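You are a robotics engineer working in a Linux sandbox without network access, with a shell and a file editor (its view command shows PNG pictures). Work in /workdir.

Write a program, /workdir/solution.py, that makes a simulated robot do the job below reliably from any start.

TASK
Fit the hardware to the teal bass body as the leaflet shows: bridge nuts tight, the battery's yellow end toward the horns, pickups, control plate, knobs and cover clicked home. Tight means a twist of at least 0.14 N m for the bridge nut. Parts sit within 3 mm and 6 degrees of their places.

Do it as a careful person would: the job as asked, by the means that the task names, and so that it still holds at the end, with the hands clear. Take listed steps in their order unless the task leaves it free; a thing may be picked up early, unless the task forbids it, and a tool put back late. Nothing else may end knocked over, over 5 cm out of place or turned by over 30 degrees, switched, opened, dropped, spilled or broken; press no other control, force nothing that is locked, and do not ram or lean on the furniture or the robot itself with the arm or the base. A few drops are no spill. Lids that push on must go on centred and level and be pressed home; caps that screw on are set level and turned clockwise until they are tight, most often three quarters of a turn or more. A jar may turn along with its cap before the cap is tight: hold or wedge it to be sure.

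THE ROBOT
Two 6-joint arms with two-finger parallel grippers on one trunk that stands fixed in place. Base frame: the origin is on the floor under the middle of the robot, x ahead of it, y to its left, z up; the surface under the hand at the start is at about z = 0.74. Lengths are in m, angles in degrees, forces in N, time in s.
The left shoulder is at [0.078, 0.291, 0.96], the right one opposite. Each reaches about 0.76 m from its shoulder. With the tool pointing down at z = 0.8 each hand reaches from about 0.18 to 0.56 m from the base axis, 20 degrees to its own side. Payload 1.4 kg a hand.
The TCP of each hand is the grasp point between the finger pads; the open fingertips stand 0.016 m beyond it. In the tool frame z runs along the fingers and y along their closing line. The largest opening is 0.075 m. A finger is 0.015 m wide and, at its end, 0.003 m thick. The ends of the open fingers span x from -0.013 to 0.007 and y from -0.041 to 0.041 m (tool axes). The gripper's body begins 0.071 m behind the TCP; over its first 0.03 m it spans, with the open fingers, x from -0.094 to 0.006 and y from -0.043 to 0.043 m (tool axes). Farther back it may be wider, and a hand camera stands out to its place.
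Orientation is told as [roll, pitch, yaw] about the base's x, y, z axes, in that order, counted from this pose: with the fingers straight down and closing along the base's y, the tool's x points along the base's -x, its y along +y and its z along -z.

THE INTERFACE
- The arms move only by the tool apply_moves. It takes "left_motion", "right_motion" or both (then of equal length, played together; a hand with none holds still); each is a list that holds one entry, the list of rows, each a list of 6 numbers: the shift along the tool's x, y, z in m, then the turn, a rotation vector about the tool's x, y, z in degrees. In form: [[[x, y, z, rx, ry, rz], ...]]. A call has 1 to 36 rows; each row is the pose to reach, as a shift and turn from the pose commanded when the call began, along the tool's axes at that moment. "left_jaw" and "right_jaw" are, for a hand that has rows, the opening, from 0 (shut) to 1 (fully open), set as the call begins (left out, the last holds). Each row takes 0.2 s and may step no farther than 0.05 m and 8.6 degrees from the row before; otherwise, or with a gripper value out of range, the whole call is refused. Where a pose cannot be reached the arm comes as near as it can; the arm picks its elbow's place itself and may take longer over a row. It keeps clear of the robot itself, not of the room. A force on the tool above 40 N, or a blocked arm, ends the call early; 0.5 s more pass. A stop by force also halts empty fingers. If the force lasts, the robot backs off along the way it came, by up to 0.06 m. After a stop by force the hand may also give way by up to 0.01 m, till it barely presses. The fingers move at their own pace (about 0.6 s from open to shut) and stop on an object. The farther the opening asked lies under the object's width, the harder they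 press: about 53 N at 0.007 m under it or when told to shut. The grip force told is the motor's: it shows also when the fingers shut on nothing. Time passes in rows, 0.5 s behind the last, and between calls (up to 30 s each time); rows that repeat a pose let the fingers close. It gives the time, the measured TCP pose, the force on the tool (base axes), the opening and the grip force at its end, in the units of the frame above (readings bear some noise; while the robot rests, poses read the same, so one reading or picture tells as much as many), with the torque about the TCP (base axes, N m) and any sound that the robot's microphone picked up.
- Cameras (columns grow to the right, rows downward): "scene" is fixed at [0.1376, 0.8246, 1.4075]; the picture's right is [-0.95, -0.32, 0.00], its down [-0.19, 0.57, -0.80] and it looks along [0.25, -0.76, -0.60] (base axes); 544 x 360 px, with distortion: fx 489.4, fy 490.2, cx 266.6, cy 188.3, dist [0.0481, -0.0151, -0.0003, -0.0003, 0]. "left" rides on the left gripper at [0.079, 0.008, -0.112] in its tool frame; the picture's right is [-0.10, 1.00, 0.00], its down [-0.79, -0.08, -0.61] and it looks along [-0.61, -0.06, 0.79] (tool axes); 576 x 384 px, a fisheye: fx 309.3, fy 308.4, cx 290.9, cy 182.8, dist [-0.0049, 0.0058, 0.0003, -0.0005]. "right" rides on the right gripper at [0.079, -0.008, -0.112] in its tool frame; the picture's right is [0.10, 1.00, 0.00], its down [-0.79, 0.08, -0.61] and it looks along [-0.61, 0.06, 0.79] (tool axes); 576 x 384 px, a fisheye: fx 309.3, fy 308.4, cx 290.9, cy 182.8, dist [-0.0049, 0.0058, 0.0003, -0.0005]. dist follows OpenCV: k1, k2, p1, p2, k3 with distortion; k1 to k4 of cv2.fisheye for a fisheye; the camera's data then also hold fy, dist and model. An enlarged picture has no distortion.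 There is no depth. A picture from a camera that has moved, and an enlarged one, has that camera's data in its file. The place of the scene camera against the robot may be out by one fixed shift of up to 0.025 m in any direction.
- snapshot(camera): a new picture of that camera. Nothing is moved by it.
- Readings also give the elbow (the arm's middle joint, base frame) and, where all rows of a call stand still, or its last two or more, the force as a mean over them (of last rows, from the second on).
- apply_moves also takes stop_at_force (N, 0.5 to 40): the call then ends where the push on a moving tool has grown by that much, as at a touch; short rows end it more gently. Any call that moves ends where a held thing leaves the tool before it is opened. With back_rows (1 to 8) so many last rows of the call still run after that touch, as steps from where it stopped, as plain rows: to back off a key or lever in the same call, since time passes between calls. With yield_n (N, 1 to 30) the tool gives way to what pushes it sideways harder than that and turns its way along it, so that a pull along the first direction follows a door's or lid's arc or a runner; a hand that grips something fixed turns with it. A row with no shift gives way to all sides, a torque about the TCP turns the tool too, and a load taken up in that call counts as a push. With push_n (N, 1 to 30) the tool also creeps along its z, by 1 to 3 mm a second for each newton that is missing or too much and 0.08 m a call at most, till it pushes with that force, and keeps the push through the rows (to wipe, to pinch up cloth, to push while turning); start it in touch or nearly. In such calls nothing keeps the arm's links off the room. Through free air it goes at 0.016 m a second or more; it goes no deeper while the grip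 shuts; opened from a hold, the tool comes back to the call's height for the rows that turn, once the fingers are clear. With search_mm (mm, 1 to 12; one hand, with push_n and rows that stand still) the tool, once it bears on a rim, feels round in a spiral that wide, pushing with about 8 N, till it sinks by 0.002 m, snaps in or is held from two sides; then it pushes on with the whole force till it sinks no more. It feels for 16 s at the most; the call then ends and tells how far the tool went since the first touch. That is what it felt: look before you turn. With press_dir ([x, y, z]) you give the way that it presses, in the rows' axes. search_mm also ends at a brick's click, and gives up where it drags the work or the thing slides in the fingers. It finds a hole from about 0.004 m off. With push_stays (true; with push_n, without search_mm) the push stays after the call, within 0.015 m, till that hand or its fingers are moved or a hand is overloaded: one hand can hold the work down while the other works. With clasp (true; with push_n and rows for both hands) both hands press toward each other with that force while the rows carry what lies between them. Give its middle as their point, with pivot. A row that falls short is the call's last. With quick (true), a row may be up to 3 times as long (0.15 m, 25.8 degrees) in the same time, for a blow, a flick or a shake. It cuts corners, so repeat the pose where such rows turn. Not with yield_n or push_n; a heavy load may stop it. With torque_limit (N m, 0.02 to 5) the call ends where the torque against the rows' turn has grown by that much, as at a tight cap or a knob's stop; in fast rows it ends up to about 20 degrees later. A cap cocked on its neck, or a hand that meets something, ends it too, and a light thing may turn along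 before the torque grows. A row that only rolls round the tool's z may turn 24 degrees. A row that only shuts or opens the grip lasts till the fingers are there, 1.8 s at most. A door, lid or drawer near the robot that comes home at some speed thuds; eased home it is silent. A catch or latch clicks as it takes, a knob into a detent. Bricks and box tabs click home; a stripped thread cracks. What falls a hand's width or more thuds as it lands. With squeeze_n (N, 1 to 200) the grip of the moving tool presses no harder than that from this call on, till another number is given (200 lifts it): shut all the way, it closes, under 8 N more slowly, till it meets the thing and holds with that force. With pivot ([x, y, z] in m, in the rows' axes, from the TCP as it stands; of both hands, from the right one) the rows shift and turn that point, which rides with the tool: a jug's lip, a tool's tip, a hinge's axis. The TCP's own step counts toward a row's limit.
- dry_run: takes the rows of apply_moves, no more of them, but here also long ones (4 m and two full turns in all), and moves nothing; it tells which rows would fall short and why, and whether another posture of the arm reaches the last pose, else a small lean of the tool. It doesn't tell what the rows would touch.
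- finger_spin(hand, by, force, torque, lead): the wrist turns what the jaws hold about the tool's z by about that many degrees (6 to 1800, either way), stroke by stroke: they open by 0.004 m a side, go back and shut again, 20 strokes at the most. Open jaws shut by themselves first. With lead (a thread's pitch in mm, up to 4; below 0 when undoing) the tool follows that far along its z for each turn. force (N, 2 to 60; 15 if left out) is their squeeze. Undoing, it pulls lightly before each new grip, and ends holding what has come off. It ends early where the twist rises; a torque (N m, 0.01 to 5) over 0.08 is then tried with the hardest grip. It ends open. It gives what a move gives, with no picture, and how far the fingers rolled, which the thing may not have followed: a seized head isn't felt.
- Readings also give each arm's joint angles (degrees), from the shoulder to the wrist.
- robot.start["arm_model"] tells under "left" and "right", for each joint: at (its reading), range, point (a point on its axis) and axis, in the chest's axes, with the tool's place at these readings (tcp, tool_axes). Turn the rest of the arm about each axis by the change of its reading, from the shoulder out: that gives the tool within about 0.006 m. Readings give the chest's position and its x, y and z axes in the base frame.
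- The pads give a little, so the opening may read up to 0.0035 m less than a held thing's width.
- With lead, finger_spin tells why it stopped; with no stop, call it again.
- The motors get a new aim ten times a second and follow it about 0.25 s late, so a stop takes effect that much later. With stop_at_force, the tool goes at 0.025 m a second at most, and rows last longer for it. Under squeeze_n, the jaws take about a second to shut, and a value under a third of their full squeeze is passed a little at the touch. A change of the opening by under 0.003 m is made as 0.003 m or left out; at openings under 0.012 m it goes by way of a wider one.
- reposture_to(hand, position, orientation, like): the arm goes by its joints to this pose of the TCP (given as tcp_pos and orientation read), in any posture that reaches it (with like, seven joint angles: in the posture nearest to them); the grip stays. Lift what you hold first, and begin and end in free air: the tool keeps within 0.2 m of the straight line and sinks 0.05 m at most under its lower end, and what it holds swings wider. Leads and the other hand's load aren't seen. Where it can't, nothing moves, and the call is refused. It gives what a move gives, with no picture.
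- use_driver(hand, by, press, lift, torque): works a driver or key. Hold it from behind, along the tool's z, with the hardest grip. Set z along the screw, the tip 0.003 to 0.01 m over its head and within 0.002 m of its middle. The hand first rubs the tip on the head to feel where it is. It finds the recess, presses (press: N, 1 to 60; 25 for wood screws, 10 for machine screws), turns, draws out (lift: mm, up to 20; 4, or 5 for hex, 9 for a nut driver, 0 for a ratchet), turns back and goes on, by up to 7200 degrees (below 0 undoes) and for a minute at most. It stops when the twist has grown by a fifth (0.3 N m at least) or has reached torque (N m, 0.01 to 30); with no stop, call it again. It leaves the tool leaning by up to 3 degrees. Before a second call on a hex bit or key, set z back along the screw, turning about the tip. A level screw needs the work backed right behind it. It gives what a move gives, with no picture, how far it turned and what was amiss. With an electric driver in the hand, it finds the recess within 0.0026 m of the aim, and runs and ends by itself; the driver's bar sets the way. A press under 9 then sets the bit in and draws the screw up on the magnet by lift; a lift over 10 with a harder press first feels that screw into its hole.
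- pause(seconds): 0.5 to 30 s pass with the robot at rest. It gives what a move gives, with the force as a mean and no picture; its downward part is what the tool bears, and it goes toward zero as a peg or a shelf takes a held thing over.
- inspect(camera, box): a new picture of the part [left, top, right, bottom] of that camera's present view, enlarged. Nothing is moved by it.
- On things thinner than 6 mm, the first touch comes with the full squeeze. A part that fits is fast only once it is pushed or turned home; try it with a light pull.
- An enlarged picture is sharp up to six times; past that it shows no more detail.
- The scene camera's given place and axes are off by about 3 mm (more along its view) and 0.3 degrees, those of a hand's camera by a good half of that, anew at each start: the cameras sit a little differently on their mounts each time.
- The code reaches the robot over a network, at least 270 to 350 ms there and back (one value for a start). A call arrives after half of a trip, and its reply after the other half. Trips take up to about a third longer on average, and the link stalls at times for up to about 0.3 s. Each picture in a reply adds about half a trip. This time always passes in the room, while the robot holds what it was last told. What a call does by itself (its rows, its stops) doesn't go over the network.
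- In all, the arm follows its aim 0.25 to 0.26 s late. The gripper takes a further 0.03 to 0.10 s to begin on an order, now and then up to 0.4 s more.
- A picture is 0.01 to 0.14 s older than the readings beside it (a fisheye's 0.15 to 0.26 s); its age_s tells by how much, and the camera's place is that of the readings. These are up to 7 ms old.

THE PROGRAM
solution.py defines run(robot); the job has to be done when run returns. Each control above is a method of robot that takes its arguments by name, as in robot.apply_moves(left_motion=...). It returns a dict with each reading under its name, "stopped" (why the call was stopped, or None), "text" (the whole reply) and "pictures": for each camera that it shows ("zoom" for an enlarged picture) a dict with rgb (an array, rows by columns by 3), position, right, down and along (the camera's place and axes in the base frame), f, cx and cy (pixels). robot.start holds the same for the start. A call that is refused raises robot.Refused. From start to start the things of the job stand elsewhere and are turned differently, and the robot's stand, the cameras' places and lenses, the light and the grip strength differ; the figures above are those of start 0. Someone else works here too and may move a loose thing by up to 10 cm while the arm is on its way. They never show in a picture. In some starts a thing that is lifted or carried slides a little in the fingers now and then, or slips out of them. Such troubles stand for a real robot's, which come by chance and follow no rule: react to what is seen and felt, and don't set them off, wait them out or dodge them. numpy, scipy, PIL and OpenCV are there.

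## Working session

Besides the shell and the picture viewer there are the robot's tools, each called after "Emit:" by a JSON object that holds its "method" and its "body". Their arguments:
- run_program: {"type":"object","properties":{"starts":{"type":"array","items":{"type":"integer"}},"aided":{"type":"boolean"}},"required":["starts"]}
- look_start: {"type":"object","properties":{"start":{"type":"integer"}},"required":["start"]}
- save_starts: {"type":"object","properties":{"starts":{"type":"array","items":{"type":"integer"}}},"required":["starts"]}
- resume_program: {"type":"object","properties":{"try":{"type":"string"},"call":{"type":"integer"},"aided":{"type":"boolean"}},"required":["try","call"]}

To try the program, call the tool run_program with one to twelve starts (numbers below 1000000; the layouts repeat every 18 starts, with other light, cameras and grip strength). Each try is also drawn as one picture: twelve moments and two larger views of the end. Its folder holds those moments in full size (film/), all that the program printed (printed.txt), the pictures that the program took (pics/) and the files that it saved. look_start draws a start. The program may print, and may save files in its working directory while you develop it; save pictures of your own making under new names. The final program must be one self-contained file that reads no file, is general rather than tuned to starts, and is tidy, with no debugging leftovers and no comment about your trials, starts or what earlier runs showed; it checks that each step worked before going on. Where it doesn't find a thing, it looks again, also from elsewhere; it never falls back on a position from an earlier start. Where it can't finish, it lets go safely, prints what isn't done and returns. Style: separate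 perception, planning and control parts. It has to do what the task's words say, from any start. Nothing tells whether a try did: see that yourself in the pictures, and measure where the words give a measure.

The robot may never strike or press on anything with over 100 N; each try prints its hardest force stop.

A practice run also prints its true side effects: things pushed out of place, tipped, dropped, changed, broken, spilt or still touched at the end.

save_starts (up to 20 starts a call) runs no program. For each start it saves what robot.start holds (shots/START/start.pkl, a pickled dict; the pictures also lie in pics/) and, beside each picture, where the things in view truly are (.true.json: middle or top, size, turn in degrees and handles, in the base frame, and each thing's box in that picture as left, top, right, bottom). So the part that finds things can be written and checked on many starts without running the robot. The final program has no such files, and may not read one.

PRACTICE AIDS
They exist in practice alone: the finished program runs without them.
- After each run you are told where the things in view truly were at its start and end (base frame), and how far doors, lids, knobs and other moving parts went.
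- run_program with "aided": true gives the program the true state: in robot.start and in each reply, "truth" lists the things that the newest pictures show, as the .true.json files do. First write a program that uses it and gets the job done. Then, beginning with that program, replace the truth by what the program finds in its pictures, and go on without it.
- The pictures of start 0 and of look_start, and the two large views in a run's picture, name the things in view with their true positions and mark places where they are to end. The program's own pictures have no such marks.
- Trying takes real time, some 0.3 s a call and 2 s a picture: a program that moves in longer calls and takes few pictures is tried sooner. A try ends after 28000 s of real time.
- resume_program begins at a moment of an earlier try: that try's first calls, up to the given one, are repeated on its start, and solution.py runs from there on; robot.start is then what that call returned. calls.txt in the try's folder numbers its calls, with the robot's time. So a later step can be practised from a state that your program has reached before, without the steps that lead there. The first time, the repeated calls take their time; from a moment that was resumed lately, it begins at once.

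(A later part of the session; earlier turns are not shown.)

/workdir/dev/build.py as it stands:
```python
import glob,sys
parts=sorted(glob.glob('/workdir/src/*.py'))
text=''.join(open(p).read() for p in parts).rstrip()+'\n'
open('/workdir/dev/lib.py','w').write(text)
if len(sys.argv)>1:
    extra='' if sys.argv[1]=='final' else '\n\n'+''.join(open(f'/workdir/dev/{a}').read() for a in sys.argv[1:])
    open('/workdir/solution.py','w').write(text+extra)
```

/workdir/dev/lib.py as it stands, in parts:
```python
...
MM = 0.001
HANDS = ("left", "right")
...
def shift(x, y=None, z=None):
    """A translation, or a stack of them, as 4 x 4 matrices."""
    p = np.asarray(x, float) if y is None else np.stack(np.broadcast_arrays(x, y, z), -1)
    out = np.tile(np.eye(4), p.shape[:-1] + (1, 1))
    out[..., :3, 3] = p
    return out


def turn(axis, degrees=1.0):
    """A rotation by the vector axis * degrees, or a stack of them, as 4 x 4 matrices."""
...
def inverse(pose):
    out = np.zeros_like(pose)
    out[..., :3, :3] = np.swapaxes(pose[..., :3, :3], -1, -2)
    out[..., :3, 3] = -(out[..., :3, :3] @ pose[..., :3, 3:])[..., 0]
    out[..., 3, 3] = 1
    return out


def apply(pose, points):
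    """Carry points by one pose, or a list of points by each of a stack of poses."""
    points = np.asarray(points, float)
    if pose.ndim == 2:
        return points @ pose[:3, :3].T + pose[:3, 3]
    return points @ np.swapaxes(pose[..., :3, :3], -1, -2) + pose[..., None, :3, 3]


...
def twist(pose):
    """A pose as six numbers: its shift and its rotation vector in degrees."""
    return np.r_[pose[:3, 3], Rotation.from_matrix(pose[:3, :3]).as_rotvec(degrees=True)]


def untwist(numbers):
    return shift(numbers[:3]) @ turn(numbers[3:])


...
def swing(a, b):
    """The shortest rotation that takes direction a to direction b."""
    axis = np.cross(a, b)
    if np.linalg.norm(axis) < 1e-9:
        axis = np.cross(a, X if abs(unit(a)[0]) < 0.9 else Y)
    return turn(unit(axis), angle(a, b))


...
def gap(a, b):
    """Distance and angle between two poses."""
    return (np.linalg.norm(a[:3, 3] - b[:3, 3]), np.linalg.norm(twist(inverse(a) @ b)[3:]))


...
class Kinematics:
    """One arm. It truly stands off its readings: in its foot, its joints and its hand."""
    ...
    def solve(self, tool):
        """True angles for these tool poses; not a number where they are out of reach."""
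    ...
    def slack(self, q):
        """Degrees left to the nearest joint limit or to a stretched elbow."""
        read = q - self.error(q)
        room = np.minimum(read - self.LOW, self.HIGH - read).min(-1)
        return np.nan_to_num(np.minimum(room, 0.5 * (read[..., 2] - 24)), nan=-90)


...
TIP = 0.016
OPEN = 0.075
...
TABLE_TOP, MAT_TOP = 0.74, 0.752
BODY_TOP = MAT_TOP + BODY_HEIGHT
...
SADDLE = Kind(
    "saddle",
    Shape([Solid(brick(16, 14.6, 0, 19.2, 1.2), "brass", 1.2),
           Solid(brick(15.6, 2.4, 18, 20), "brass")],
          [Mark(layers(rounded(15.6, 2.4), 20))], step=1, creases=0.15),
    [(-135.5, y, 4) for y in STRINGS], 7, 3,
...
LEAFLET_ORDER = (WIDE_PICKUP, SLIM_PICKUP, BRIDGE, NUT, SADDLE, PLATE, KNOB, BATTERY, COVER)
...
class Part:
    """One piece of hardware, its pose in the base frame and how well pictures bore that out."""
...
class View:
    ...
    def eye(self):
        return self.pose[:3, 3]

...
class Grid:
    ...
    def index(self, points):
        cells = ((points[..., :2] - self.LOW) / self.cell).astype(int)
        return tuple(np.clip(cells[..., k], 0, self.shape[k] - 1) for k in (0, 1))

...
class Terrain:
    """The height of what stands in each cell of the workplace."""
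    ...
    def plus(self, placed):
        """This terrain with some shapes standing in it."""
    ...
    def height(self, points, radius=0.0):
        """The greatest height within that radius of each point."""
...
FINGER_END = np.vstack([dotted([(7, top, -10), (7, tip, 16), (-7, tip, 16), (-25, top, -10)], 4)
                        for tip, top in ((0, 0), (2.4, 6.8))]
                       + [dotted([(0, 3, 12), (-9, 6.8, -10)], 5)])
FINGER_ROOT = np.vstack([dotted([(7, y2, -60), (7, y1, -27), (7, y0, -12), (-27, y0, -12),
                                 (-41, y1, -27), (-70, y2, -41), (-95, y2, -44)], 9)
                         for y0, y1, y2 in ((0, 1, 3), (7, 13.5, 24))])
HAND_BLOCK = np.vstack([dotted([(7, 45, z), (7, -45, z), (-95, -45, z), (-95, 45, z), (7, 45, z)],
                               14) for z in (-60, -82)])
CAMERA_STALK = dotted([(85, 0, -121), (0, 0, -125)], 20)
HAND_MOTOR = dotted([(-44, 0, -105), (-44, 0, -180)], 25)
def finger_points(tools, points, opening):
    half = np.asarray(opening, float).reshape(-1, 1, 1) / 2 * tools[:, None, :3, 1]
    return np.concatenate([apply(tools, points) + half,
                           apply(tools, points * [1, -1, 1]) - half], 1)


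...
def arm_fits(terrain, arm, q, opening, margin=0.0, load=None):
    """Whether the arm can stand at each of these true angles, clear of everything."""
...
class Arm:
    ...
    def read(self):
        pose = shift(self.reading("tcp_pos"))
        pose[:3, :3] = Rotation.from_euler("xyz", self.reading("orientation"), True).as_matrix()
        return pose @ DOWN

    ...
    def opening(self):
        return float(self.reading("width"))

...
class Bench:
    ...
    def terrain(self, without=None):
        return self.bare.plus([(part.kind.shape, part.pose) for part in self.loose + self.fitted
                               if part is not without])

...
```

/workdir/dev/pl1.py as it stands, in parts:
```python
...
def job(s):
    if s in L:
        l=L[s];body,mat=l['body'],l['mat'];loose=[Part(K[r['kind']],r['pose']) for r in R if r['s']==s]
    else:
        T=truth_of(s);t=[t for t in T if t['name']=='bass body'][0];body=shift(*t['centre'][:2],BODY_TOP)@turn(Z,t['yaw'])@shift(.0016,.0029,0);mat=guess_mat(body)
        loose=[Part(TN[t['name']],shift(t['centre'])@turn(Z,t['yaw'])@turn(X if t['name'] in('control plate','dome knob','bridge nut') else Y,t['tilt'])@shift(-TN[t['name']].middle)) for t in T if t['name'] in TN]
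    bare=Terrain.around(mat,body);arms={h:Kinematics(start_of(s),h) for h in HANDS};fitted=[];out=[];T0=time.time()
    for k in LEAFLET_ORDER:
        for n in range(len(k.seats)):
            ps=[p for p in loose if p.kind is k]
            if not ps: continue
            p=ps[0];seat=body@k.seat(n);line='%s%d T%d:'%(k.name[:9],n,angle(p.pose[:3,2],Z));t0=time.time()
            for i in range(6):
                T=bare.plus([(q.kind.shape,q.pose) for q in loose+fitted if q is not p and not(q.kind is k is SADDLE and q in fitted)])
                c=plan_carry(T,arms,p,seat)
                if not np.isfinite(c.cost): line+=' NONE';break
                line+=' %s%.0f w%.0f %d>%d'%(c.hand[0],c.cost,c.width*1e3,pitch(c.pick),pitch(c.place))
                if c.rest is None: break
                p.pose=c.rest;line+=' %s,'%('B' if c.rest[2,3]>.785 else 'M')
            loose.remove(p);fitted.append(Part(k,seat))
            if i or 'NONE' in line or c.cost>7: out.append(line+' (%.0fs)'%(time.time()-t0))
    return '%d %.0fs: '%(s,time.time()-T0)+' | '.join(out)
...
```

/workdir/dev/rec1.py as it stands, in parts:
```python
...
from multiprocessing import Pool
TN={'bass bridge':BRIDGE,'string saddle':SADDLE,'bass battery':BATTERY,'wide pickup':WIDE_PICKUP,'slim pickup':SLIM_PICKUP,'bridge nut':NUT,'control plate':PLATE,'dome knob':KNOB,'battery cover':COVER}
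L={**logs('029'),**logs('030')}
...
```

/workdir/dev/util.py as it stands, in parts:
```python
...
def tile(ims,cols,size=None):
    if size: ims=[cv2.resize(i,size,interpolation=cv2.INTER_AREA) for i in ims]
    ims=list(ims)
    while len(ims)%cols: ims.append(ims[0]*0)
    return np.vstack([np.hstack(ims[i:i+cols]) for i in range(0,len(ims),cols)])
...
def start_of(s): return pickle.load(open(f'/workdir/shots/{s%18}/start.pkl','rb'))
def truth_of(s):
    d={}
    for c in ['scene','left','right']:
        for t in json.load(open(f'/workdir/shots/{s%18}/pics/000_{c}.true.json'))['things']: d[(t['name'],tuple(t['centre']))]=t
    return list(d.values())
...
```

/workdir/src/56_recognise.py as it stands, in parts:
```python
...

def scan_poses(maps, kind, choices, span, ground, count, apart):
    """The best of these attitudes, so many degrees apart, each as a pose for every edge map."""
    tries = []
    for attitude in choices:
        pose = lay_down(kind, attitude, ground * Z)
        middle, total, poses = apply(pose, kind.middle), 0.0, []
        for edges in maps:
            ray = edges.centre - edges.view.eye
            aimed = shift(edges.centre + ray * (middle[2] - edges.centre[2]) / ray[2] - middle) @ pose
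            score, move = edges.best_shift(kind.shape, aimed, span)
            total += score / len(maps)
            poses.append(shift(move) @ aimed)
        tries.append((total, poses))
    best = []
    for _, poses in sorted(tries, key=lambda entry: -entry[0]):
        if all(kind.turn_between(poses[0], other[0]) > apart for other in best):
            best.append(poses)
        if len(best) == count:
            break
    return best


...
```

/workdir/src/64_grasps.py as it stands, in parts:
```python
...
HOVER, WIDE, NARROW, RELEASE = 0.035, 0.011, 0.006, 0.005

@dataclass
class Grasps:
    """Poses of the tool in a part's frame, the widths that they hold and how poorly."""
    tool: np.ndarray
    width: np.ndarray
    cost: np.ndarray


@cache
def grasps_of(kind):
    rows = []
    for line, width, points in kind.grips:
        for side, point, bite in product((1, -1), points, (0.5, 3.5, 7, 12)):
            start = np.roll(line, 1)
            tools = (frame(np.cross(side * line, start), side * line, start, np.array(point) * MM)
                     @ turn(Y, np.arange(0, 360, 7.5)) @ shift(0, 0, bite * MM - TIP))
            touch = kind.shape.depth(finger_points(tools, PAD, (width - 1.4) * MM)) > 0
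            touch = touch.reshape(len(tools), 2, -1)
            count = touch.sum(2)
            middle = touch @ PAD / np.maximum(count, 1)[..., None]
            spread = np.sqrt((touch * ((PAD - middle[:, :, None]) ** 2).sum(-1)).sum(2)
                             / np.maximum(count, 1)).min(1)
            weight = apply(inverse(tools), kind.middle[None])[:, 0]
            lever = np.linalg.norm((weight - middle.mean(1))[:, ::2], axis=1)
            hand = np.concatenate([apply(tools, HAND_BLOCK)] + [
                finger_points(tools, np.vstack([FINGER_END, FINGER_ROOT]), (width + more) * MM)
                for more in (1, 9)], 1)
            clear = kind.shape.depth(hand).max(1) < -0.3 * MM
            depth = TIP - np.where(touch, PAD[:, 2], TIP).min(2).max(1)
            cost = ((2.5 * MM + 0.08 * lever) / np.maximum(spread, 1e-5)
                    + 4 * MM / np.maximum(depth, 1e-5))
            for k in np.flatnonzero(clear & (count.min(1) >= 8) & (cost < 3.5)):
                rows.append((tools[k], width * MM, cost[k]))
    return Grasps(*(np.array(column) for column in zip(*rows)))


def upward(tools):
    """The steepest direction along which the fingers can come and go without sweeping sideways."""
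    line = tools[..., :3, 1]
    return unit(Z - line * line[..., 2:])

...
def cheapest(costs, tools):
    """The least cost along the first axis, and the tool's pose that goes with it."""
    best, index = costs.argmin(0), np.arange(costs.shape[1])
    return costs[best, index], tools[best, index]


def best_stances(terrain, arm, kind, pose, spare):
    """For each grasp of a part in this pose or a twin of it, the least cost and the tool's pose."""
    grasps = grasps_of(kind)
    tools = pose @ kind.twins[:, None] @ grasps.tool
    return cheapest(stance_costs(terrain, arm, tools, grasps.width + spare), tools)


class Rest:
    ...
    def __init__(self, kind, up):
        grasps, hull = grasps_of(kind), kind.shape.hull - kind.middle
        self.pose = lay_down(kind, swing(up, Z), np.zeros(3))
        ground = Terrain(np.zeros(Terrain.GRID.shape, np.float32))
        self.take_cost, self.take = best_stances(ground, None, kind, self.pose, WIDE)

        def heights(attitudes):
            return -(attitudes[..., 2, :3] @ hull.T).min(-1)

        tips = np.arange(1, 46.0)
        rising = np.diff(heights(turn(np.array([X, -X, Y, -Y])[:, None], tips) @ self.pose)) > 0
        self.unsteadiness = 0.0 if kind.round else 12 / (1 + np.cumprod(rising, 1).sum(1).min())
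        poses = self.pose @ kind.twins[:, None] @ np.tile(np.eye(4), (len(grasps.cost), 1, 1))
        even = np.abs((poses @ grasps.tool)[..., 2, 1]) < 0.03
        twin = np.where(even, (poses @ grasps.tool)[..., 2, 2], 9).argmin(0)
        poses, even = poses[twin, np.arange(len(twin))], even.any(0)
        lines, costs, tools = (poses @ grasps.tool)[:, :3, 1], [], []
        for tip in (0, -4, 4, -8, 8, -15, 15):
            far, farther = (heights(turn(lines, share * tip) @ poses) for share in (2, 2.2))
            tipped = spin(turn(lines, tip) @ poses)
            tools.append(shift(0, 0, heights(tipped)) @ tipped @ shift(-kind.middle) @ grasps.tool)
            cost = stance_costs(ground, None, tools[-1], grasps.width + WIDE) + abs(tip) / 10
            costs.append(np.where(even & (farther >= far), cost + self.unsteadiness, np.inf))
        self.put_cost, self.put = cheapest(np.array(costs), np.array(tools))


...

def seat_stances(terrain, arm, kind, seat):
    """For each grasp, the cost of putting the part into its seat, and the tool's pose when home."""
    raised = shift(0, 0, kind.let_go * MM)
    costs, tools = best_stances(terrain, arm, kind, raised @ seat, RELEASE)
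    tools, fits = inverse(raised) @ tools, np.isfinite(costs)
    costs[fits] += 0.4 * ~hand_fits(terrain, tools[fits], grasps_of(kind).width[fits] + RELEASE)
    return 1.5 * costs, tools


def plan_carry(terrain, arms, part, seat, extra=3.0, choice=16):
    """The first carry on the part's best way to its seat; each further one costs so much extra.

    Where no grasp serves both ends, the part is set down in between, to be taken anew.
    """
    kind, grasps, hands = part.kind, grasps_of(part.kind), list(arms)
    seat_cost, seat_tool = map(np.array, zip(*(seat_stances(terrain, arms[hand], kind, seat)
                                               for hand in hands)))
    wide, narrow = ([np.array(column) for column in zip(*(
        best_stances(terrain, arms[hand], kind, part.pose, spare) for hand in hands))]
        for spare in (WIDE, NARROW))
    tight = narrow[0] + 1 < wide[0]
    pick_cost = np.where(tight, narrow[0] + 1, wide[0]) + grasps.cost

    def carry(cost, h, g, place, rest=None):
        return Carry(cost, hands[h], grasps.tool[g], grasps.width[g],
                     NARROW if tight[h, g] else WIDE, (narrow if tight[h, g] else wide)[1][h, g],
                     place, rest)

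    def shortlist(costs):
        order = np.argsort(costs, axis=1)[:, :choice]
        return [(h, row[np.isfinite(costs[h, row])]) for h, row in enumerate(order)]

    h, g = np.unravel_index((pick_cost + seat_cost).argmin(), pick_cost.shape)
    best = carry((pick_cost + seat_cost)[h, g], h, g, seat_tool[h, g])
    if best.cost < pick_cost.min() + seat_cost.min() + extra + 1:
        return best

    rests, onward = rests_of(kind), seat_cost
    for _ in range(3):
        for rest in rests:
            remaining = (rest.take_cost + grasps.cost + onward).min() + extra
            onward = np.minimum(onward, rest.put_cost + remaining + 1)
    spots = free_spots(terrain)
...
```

```bash
cd /workdir && python3 - <<'E'
p='src/64_grasps.py';s=open(p).read()
s=s.replace('''        for side, point, bite in product((1, -1), points, (0.5, 3.5, 7, 12)):
''','''        asides = (0, -4, 4) if kind.size < 0.04 else (0,)
        for side, point, bite, aside in product((1, -1), points, (0.5, 3.5, 7, 12), asides):
''').replace("@ shift(0, 0, bite * MM - TIP))","@ shift(aside * MM, 0, bite * MM - TIP))")
s=s.replace('''        poses = self.pose @ kind.twins[:, None] @ np.tile(np.eye(4), (len(grasps.cost), 1, 1))
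        even = np.abs((poses @ grasps.tool)[..., 2, 1]) < 0.03
        twin = np.where(even, (poses @ grasps.tool)[..., 2, 2], 9).argmin(0)
        poses, even = poses[twin, np.arange(len(twin))], even.any(0)
''','''        tools = self.pose @ kind.twins[:, None] @ grasps.tool
        poses = self.pose @ kind.twins[(10 * np.abs(tools[..., 2, 1]) + tools[..., 2, 2]).argmin(0)]
''').replace("np.where(even & (farther >= far)","np.where((farther >= far)").replace("np.where((farther >= far), cost","np.where(farther >= far, cost")
i=s.index('@dataclass\nclass Carry');j=s.index('def seat_stances')
s=s[:i]+'''@dataclass
class Carry:
    """Take a part with the tool at one pose and bring it to another, where it then lies so."""
    cost: float
    hand: str
    grasp: np.ndarray
    width: float
    opening: float
    pick: np.ndarray
    place: np.ndarray
    rest: np.ndarray = None


def flattened(kind, pose):
    """The rotation that would put a part onto the face that it is nearest to lying on."""
    ups = (pose @ kind.twins)[:, :3, :3] @ np.transpose(kind.faces)
    return swing(max(np.swapaxes(ups, 1, 2).reshape(-1, 3), key=lambda up: up[2]), Z)


def pick_stances(terrain, arm, part, askew):
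    """For each grasp of a part as it lies: the least cost, the tool's pose and the opening.

    Fingers that come down askew turn the part as they close.
    """
    kind, width = part.kind, grasps_of(part.kind).width
    ways = [(terrain, part.pose, WIDE, 0.0), (terrain, part.pose, NARROW, 1.0)]
    if askew:
        around, lean = terrain.plus([(kind.shape, part.pose)]), twist(flattened(kind, part.pose))
        yaws = (0, -15, 15, -30, 30) if kind.size > 0.04 else (0, -15, 15)
        for yaw, share in product(yaws, (0, 0.5, 1) if np.linalg.norm(lean[3:]) > 8 else (0,)):
            rotation = turn(Z, yaw) @ untwist(share * lean)
            pose = shift(part.centre) @ rotation @ shift(-part.centre) @ part.pose
            cost = 1.5 + gap(rotation, np.eye(4))[1] / 15
            ways += [(around, pose, spare, cost) for spare in (0.016, 0.03)]
    costs, tools, openings = [], [], []
    for ground, pose, spare, extra in ways:
        openings.append(np.minimum(width + spare, OPEN))
        cost, tool = best_stances(ground, arm, kind, pose, openings[-1] - width)
        costs.append(cost + extra + grasps_of(kind).cost)
        tools.append(tool)
    costs = np.array(costs)
    return *cheapest(costs, np.array(tools)), cheapest(costs, np.array(openings))[1]


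'''+s[j:]
i=s.index("    wide, narrow = (");j=s.index("    def shortlist")
s=s[:i]+'''    pick_cost, pick_tool, opening = map(np.array, zip(*(
        pick_stances(terrain, arms[hand], part, askew) for hand in hands)))

    def carry(cost, h, g, place, rest=None):
        return Carry(cost, hands[h], grasps.tool[g], grasps.width[g], opening[h, g],
                     pick_tool[h, g], place, rest)

'''+s[j:]
s=s.replace("def plan_carry(terrain, arms, part, seat, extra=3.0, choice=16):","def plan_carry(terrain, arms, part, seat, askew=False, extra=3.0, choice=24):")
s=s.replace("    if best.cost < pick_cost.min() + seat_cost.min() + extra + 1:","    if best.cost <= pick_cost.min() + seat_cost.min() + extra + 1:")
open(p,'w').write(s)
p='src/56_recognise.py';s=open(p).read()
s=s.replace('''def scan_poses(''','''def grounded(kind, pose):
    """This pose, moved up or down onto the table, the mat or the body if it is that near to one."""
    drops = apply(pose, kind.shape.hull)[:, 2].min() - np.array([TABLE_TOP, MAT_TOP, BODY_TOP])
    drop = min(drops, key=abs)
    return shift(0, 0, -drop) @ pose if drop < 0.005 else pose


def scan_poses(''')
open(p,'w').write(s)
p='dev/pl1.py';s=open(p).read()
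s=s.replace("Part(K[r['kind']],r['pose'])","Part(K[r['kind']],grounded(K[r['kind']],r['pose']))").replace("c=plan_carry(T,arms,p,seat)\n","c=plan_carry(T,arms,p,seat)\n                if c.cost>14: c=plan_carry(T,arms,p,seat,True);line+=' skew'\n")
open(p,'w').write(s)
E
python3 dev/build.py; cd dev; export OMP_NUM_THREADS=1 OPENBLAS_NUM_THREADS=1; timeout 560 python3 pl1.py
```

```text
2 17s: bridge nu0 T56: l9 w24 18>-14 M, l3 w24 -45>45 (6s) | control p0 T78: r11 w22 -6>-7 B, l4 w46 -56>22 (2s)
7 18s: slim pick0 T90: r10 w32 37>-52 B, r3 w20 44>-45 (2s) | saddle0 T88: skew NONE (1s) | saddle3 T88: l8 w15 28>-52 M, l1 w16 0>0 (2s) | battery0 T0: r6 w17 -7>-7 B, l2 w17 0>0 (2s)
18 15s: slim pick0 T91: r10 w32 36>-52 B, r3 w20 44>-45 (2s) | bridge nu1 T152: l10 w24 -34>30 B, l3 w24 -44>45 (3s) | control p0 T78: r10 w22 6>7 M, l4 w46 -56>22 (0s) | knob2 T179: r10 w19 -52>29 B, l3 w19 -52>37 (4s) | battery0 T0: r8 w48 -37>-37 B, l2 w17 15>15 (2s)
21 7s: slim pick0 T179: r10 w20 -45>45 B, r3 w20 44>-45 (1s) | control p0 T78: r11 w22 7>7 M, r5 w46 33>-45 (1s) | battery0 T0: r7 w17 -7>-7 B, l3 w17 15>15 (1s)
23 11s: wide pick0 T0: skew r7 w36 -52>-52 (0s) | slim pick0 T89: r10 w32 -44>45 B, l3 w20 44>-45 (1s) | control p0 T78: r11 w22 7>7 M, r5 w46 33>-45 (0s) | knob0 T179: r10 w19 -52>29 B, l3 w19 -52>37 (4s) | knob1 T179: r10 w19 -52>29 B, l3 w19 -52>37 (2s)
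26 7s: slim pick0 T89: r10 w32 29>-60 B, r3 w20 44>-44 (1s) | saddle0 T90: skew NONE (0s) | control p0 T78: r11 w22 0>0 M, l4 w46 -56>22 (0s) | battery0 T0: r7 w17 15>15 B, r2 w17 -15>-15 (1s)
27 9s: slim pick0 T117: skew r15 w32 15>-70 B, r3 w20 44>-45 (1s) | bridge0 T0: l6 w48 7>7 M, l1 w48 -7>-7 (0s) | saddle0 T90: skew l14 w20 0>0 M, l8 w16 -52>33 M, l1 w16 0>0 (3s)
29 6s: slim pick0 T89: r10 w32 -52>37 B, l3 w20 37>-52 (1s) | control p0 T78: r11 w22 -7>-7 M, r5 w46 33>-45 (0s) | battery0 T0: r8 w48 -45>-45 (0s) | battery c0 T1: r9 w32 -45>-45 M, r3 w63 -37>-37 (1s)
31 5s: slim pick0 T89: r11 w32 -45>44 B, l4 w20 29>-60 (1s)
34 13s: slim pick0 T90: r10 w32 37>-52 B, r3 w20 52>-37 (1s) | bridge nu0 T89: l7 w14 0>0 M, l3 w24 -44>45 (5s) | saddle0 T0: l9 w15 -37>-37 M, l1 w16 -7>-7 (1s) | saddle3 T0: l6 w15 -22>-22 M, l2 w16 -7>-7 (1s) | control p0 T77: r9 w46 -55>22 M, r2 w46 -15>-14 (0s) | knob0 T179: r10 w19 -52>29 B, l3 w19 -52>37 (2s)
```

```bash
cd /workdir/dev; cat > pl2.py <<'E'
from pl1 import *
for s,k,i in((7,SADDLE,0),(26,SADDLE,0),(27,SADDLE,0)):
    l=L[s];body,mat=l['body'],l['mat'];loose=[Part(K[r['kind']],grounded(K[r['kind']],r['pose'])) for r in R if r['s']==s]
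    p=[p for p in loose if p.kind is k][i];bare=Terrain.around(mat,body);arms={h:Kinematics(start_of(s),h) for h in HANDS}
    T=bare.plus([(q.kind.shape,q.pose) for q in loose if q is not p and LEAFLET_ORDER.index(q.kind)>=LEAFLET_ORDER.index(k)])
    print(s,k.name,p.centre*1e3,'z axis',p.pose[:3,2],'mat',apply(inverse(mat),p.centre)*1e3,[ (t['centre'],t['yaw']) for t in truth_of(s) if t['name']=='string saddle' and t['tilt']>45])
    g=grasps_of(k);tools=(p.pose@k.twins[:,None]@g.tool).reshape(-1,4,4);w=np.tile(g.width,2)+NARROW
    keep=(abs(tools[:,2,1])<.55)&(tools[:,2,2]<.1);tools,w=tools[keep],w[keep];M=[]
    for pts,on,rad,rise in((CAMERA_STALK,0,.02,.02),(HAND_MOTOR,0,.038,.035),(FINGER_END,1,.002,.0012),(FINGER_ROOT,1,.006,.004),(HAND_BLOCK,0,.008,.006)):
        P=finger_points(tools,pts,w) if on else apply(tools,pts);M.append((P[...,2]-T.height(P,rad)-rise).min(1)*1e3)
    M=np.array(M).T;o=np.argsort(-M.min(1))[:5]
    for j in o: print('   ',M[j].round(0),'w',w[j],'x',tools[j,:3,0],'z',tools[j,:3,2],[a.slack(a.solve(tools[j])).round() for a in arms.values()],[arm_fits(T,a,a.solve(tools[j:j+1]),w[j])[0] for a in arms.values()])
E
python3 pl2.py 2>&1 | sed 's/np.int64//g;s/np.float64//g'; python3 - <<'E'
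from util import *
for s in range(18):
    print(s,[(t['name'][-6:],np.round(np.array(t['centre'])*1e3).astype(int).tolist(),int(t['tilt'])) for t in truth_of(s) if t['centre'][0]<.235])
E
```

```text
7 saddle [161.44 157.41 747.61] z axis [-1.    0.01  0.03] mat [-182.54  183.26   -4.39] [([0.168, 0.158, 0.747], 90.0), ([0.224, 0.387, 0.748], 48.0)]
    [-12.  33.   4. -11.   8.] w 0.022 x [-0.99  0.01  0.16] z [-0.16  0.03 -0.99] [(32.0), (20.0)] [np.False_, np.False_]
    [-12.  33.   4. -11.   8.] w 0.022 x [-0.99  0.01  0.16] z [-0.16  0.03 -0.99] [(32.0), (20.0)] [np.False_, np.False_]
    [-12.  32.   4. -12.   7.] w 0.022 x [-0.99  0.01  0.16] z [-0.16  0.03 -0.99] [(32.0), (20.0)] [np.False_, np.False_]
    [-12.  32.   4. -12.   7.] w 0.022 x [-0.99  0.01  0.16] z [-0.16  0.03 -0.99] [(32.0), (20.0)] [np.False_, np.False_]
    [-12.  32.   3. -12.   7.] w 0.022 x [-0.99  0.01  0.16] z [-0.16  0.03 -0.99] [(33.0), (20.0)] [np.False_, np.False_]
26 saddle [221.05 -58.24 747.23] z axis [-0.88 -0.47 -0.01] mat [-176.2    66.76   -4.77] [([0.22, -0.057, 0.747], 118.0)]
    [109.  42.  -9.  -4.  21.] w 0.026000000000000002 x [-0.46  0.88 -0.12] z [ 0.06 -0.11 -0.99] [(36.0), (3.0)] [np.False_, np.False_]
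    [109.  42.  -9.  -4.  21.] w 0.026000000000000002 x [-0.46  0.88 -0.12] z [ 0.06 -0.11 -0.99] [(36.0), (3.0)] [np.False_, np.False_]
    [113.  37.  -9.  -9.  21.] w 0.026000000000000002 x [-0.47  0.88  0.01] z [ 0.    0.01 -1.  ] [(31.0), (7.0)] [np.False_, np.False_]
    [113.  37.  -9.  -9.  21.] w 0.026000000000000002 x [-0.47  0.88  0.01] z [ 0.    0.01 -1.  ] [(31.0), (7.0)] [np.False_, np.False_]
    [110.  43.  -9.  -9.  21.] w 0.026000000000000002 x [-0.46  0.88 -0.12] z [ 0.06 -0.11 -0.99] [(36.0), (4.0)] [np.False_, np.False_]
27 saddle [213.39  80.46 747.31] z axis [-1.   -0.04 -0.01] mat [-181.91  101.97   -4.69] [([0.216, 0.075, 0.747], -87.0)]
    [118.  56.   3.   7.   4.] w 0.026000000000000002 x [-0.04  0.93  0.37] z [-0.01  0.37 -0.93] [(36.0), (-31.0)] [np.True_, np.False_]
    [71. 89.  3. 14. 17.] w 0.026000000000000002 x [ 0.04 -0.93 -0.37] z [-0.01  0.37 -0.93] [(-34.0), (43.0)] [np.False_, np.True_]
    [118.  56.   3.   7.   4.] w 0.026000000000000002 x [-0.04  0.93  0.37] z [-0.01  0.37 -0.93] [(36.0), (-31.0)] [np.True_, np.False_]
    [71. 89.  3. 14. 17.] w 0.026000000000000002 x [ 0.04 -0.93 -0.37] z [-0.01  0.37 -0.93] [(-34.0), (43.0)] [np.False_, np.True_]
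    [116.  53.   3.   6.  17.] w 0.026000000000000002 x [ 0.04 -0.92  0.4 ] z [ 0.02 -0.4  -0.92] [(-13.0), (-90.0)] [np.False_, np.False_]
0 []
1 []
2 [('saddle', [213, 311, 762], 0), ('pickup', [215, -303, 768], 0), ('ge nut', [179, 356, 751], 57)]
3 []
4 []
5 []
6 [('ge nut', [190, 383, 751], 51)]
7 [('saddle', [168, 158, 747], 90), ('saddle', [224, 387, 748], 90)]
8 [('saddle', [220, -57, 747], 90)]
9 [('saddle', [216, 75, 747], 90), ('pickup', [223, -220, 756], 118)]
10 [('e knob', [210, -265, 749], 180)]
11 []
12 []
13 []
14 [('saddle', [181, 147, 748], 90)]
15 [('saddle', [179, 371, 750], 0), ('pickup', [227, -272, 768], 0)]
16 []
17 [('bridge', [213, 326, 757], 0), ('pickup', [234, -213, 768], 0)]
```

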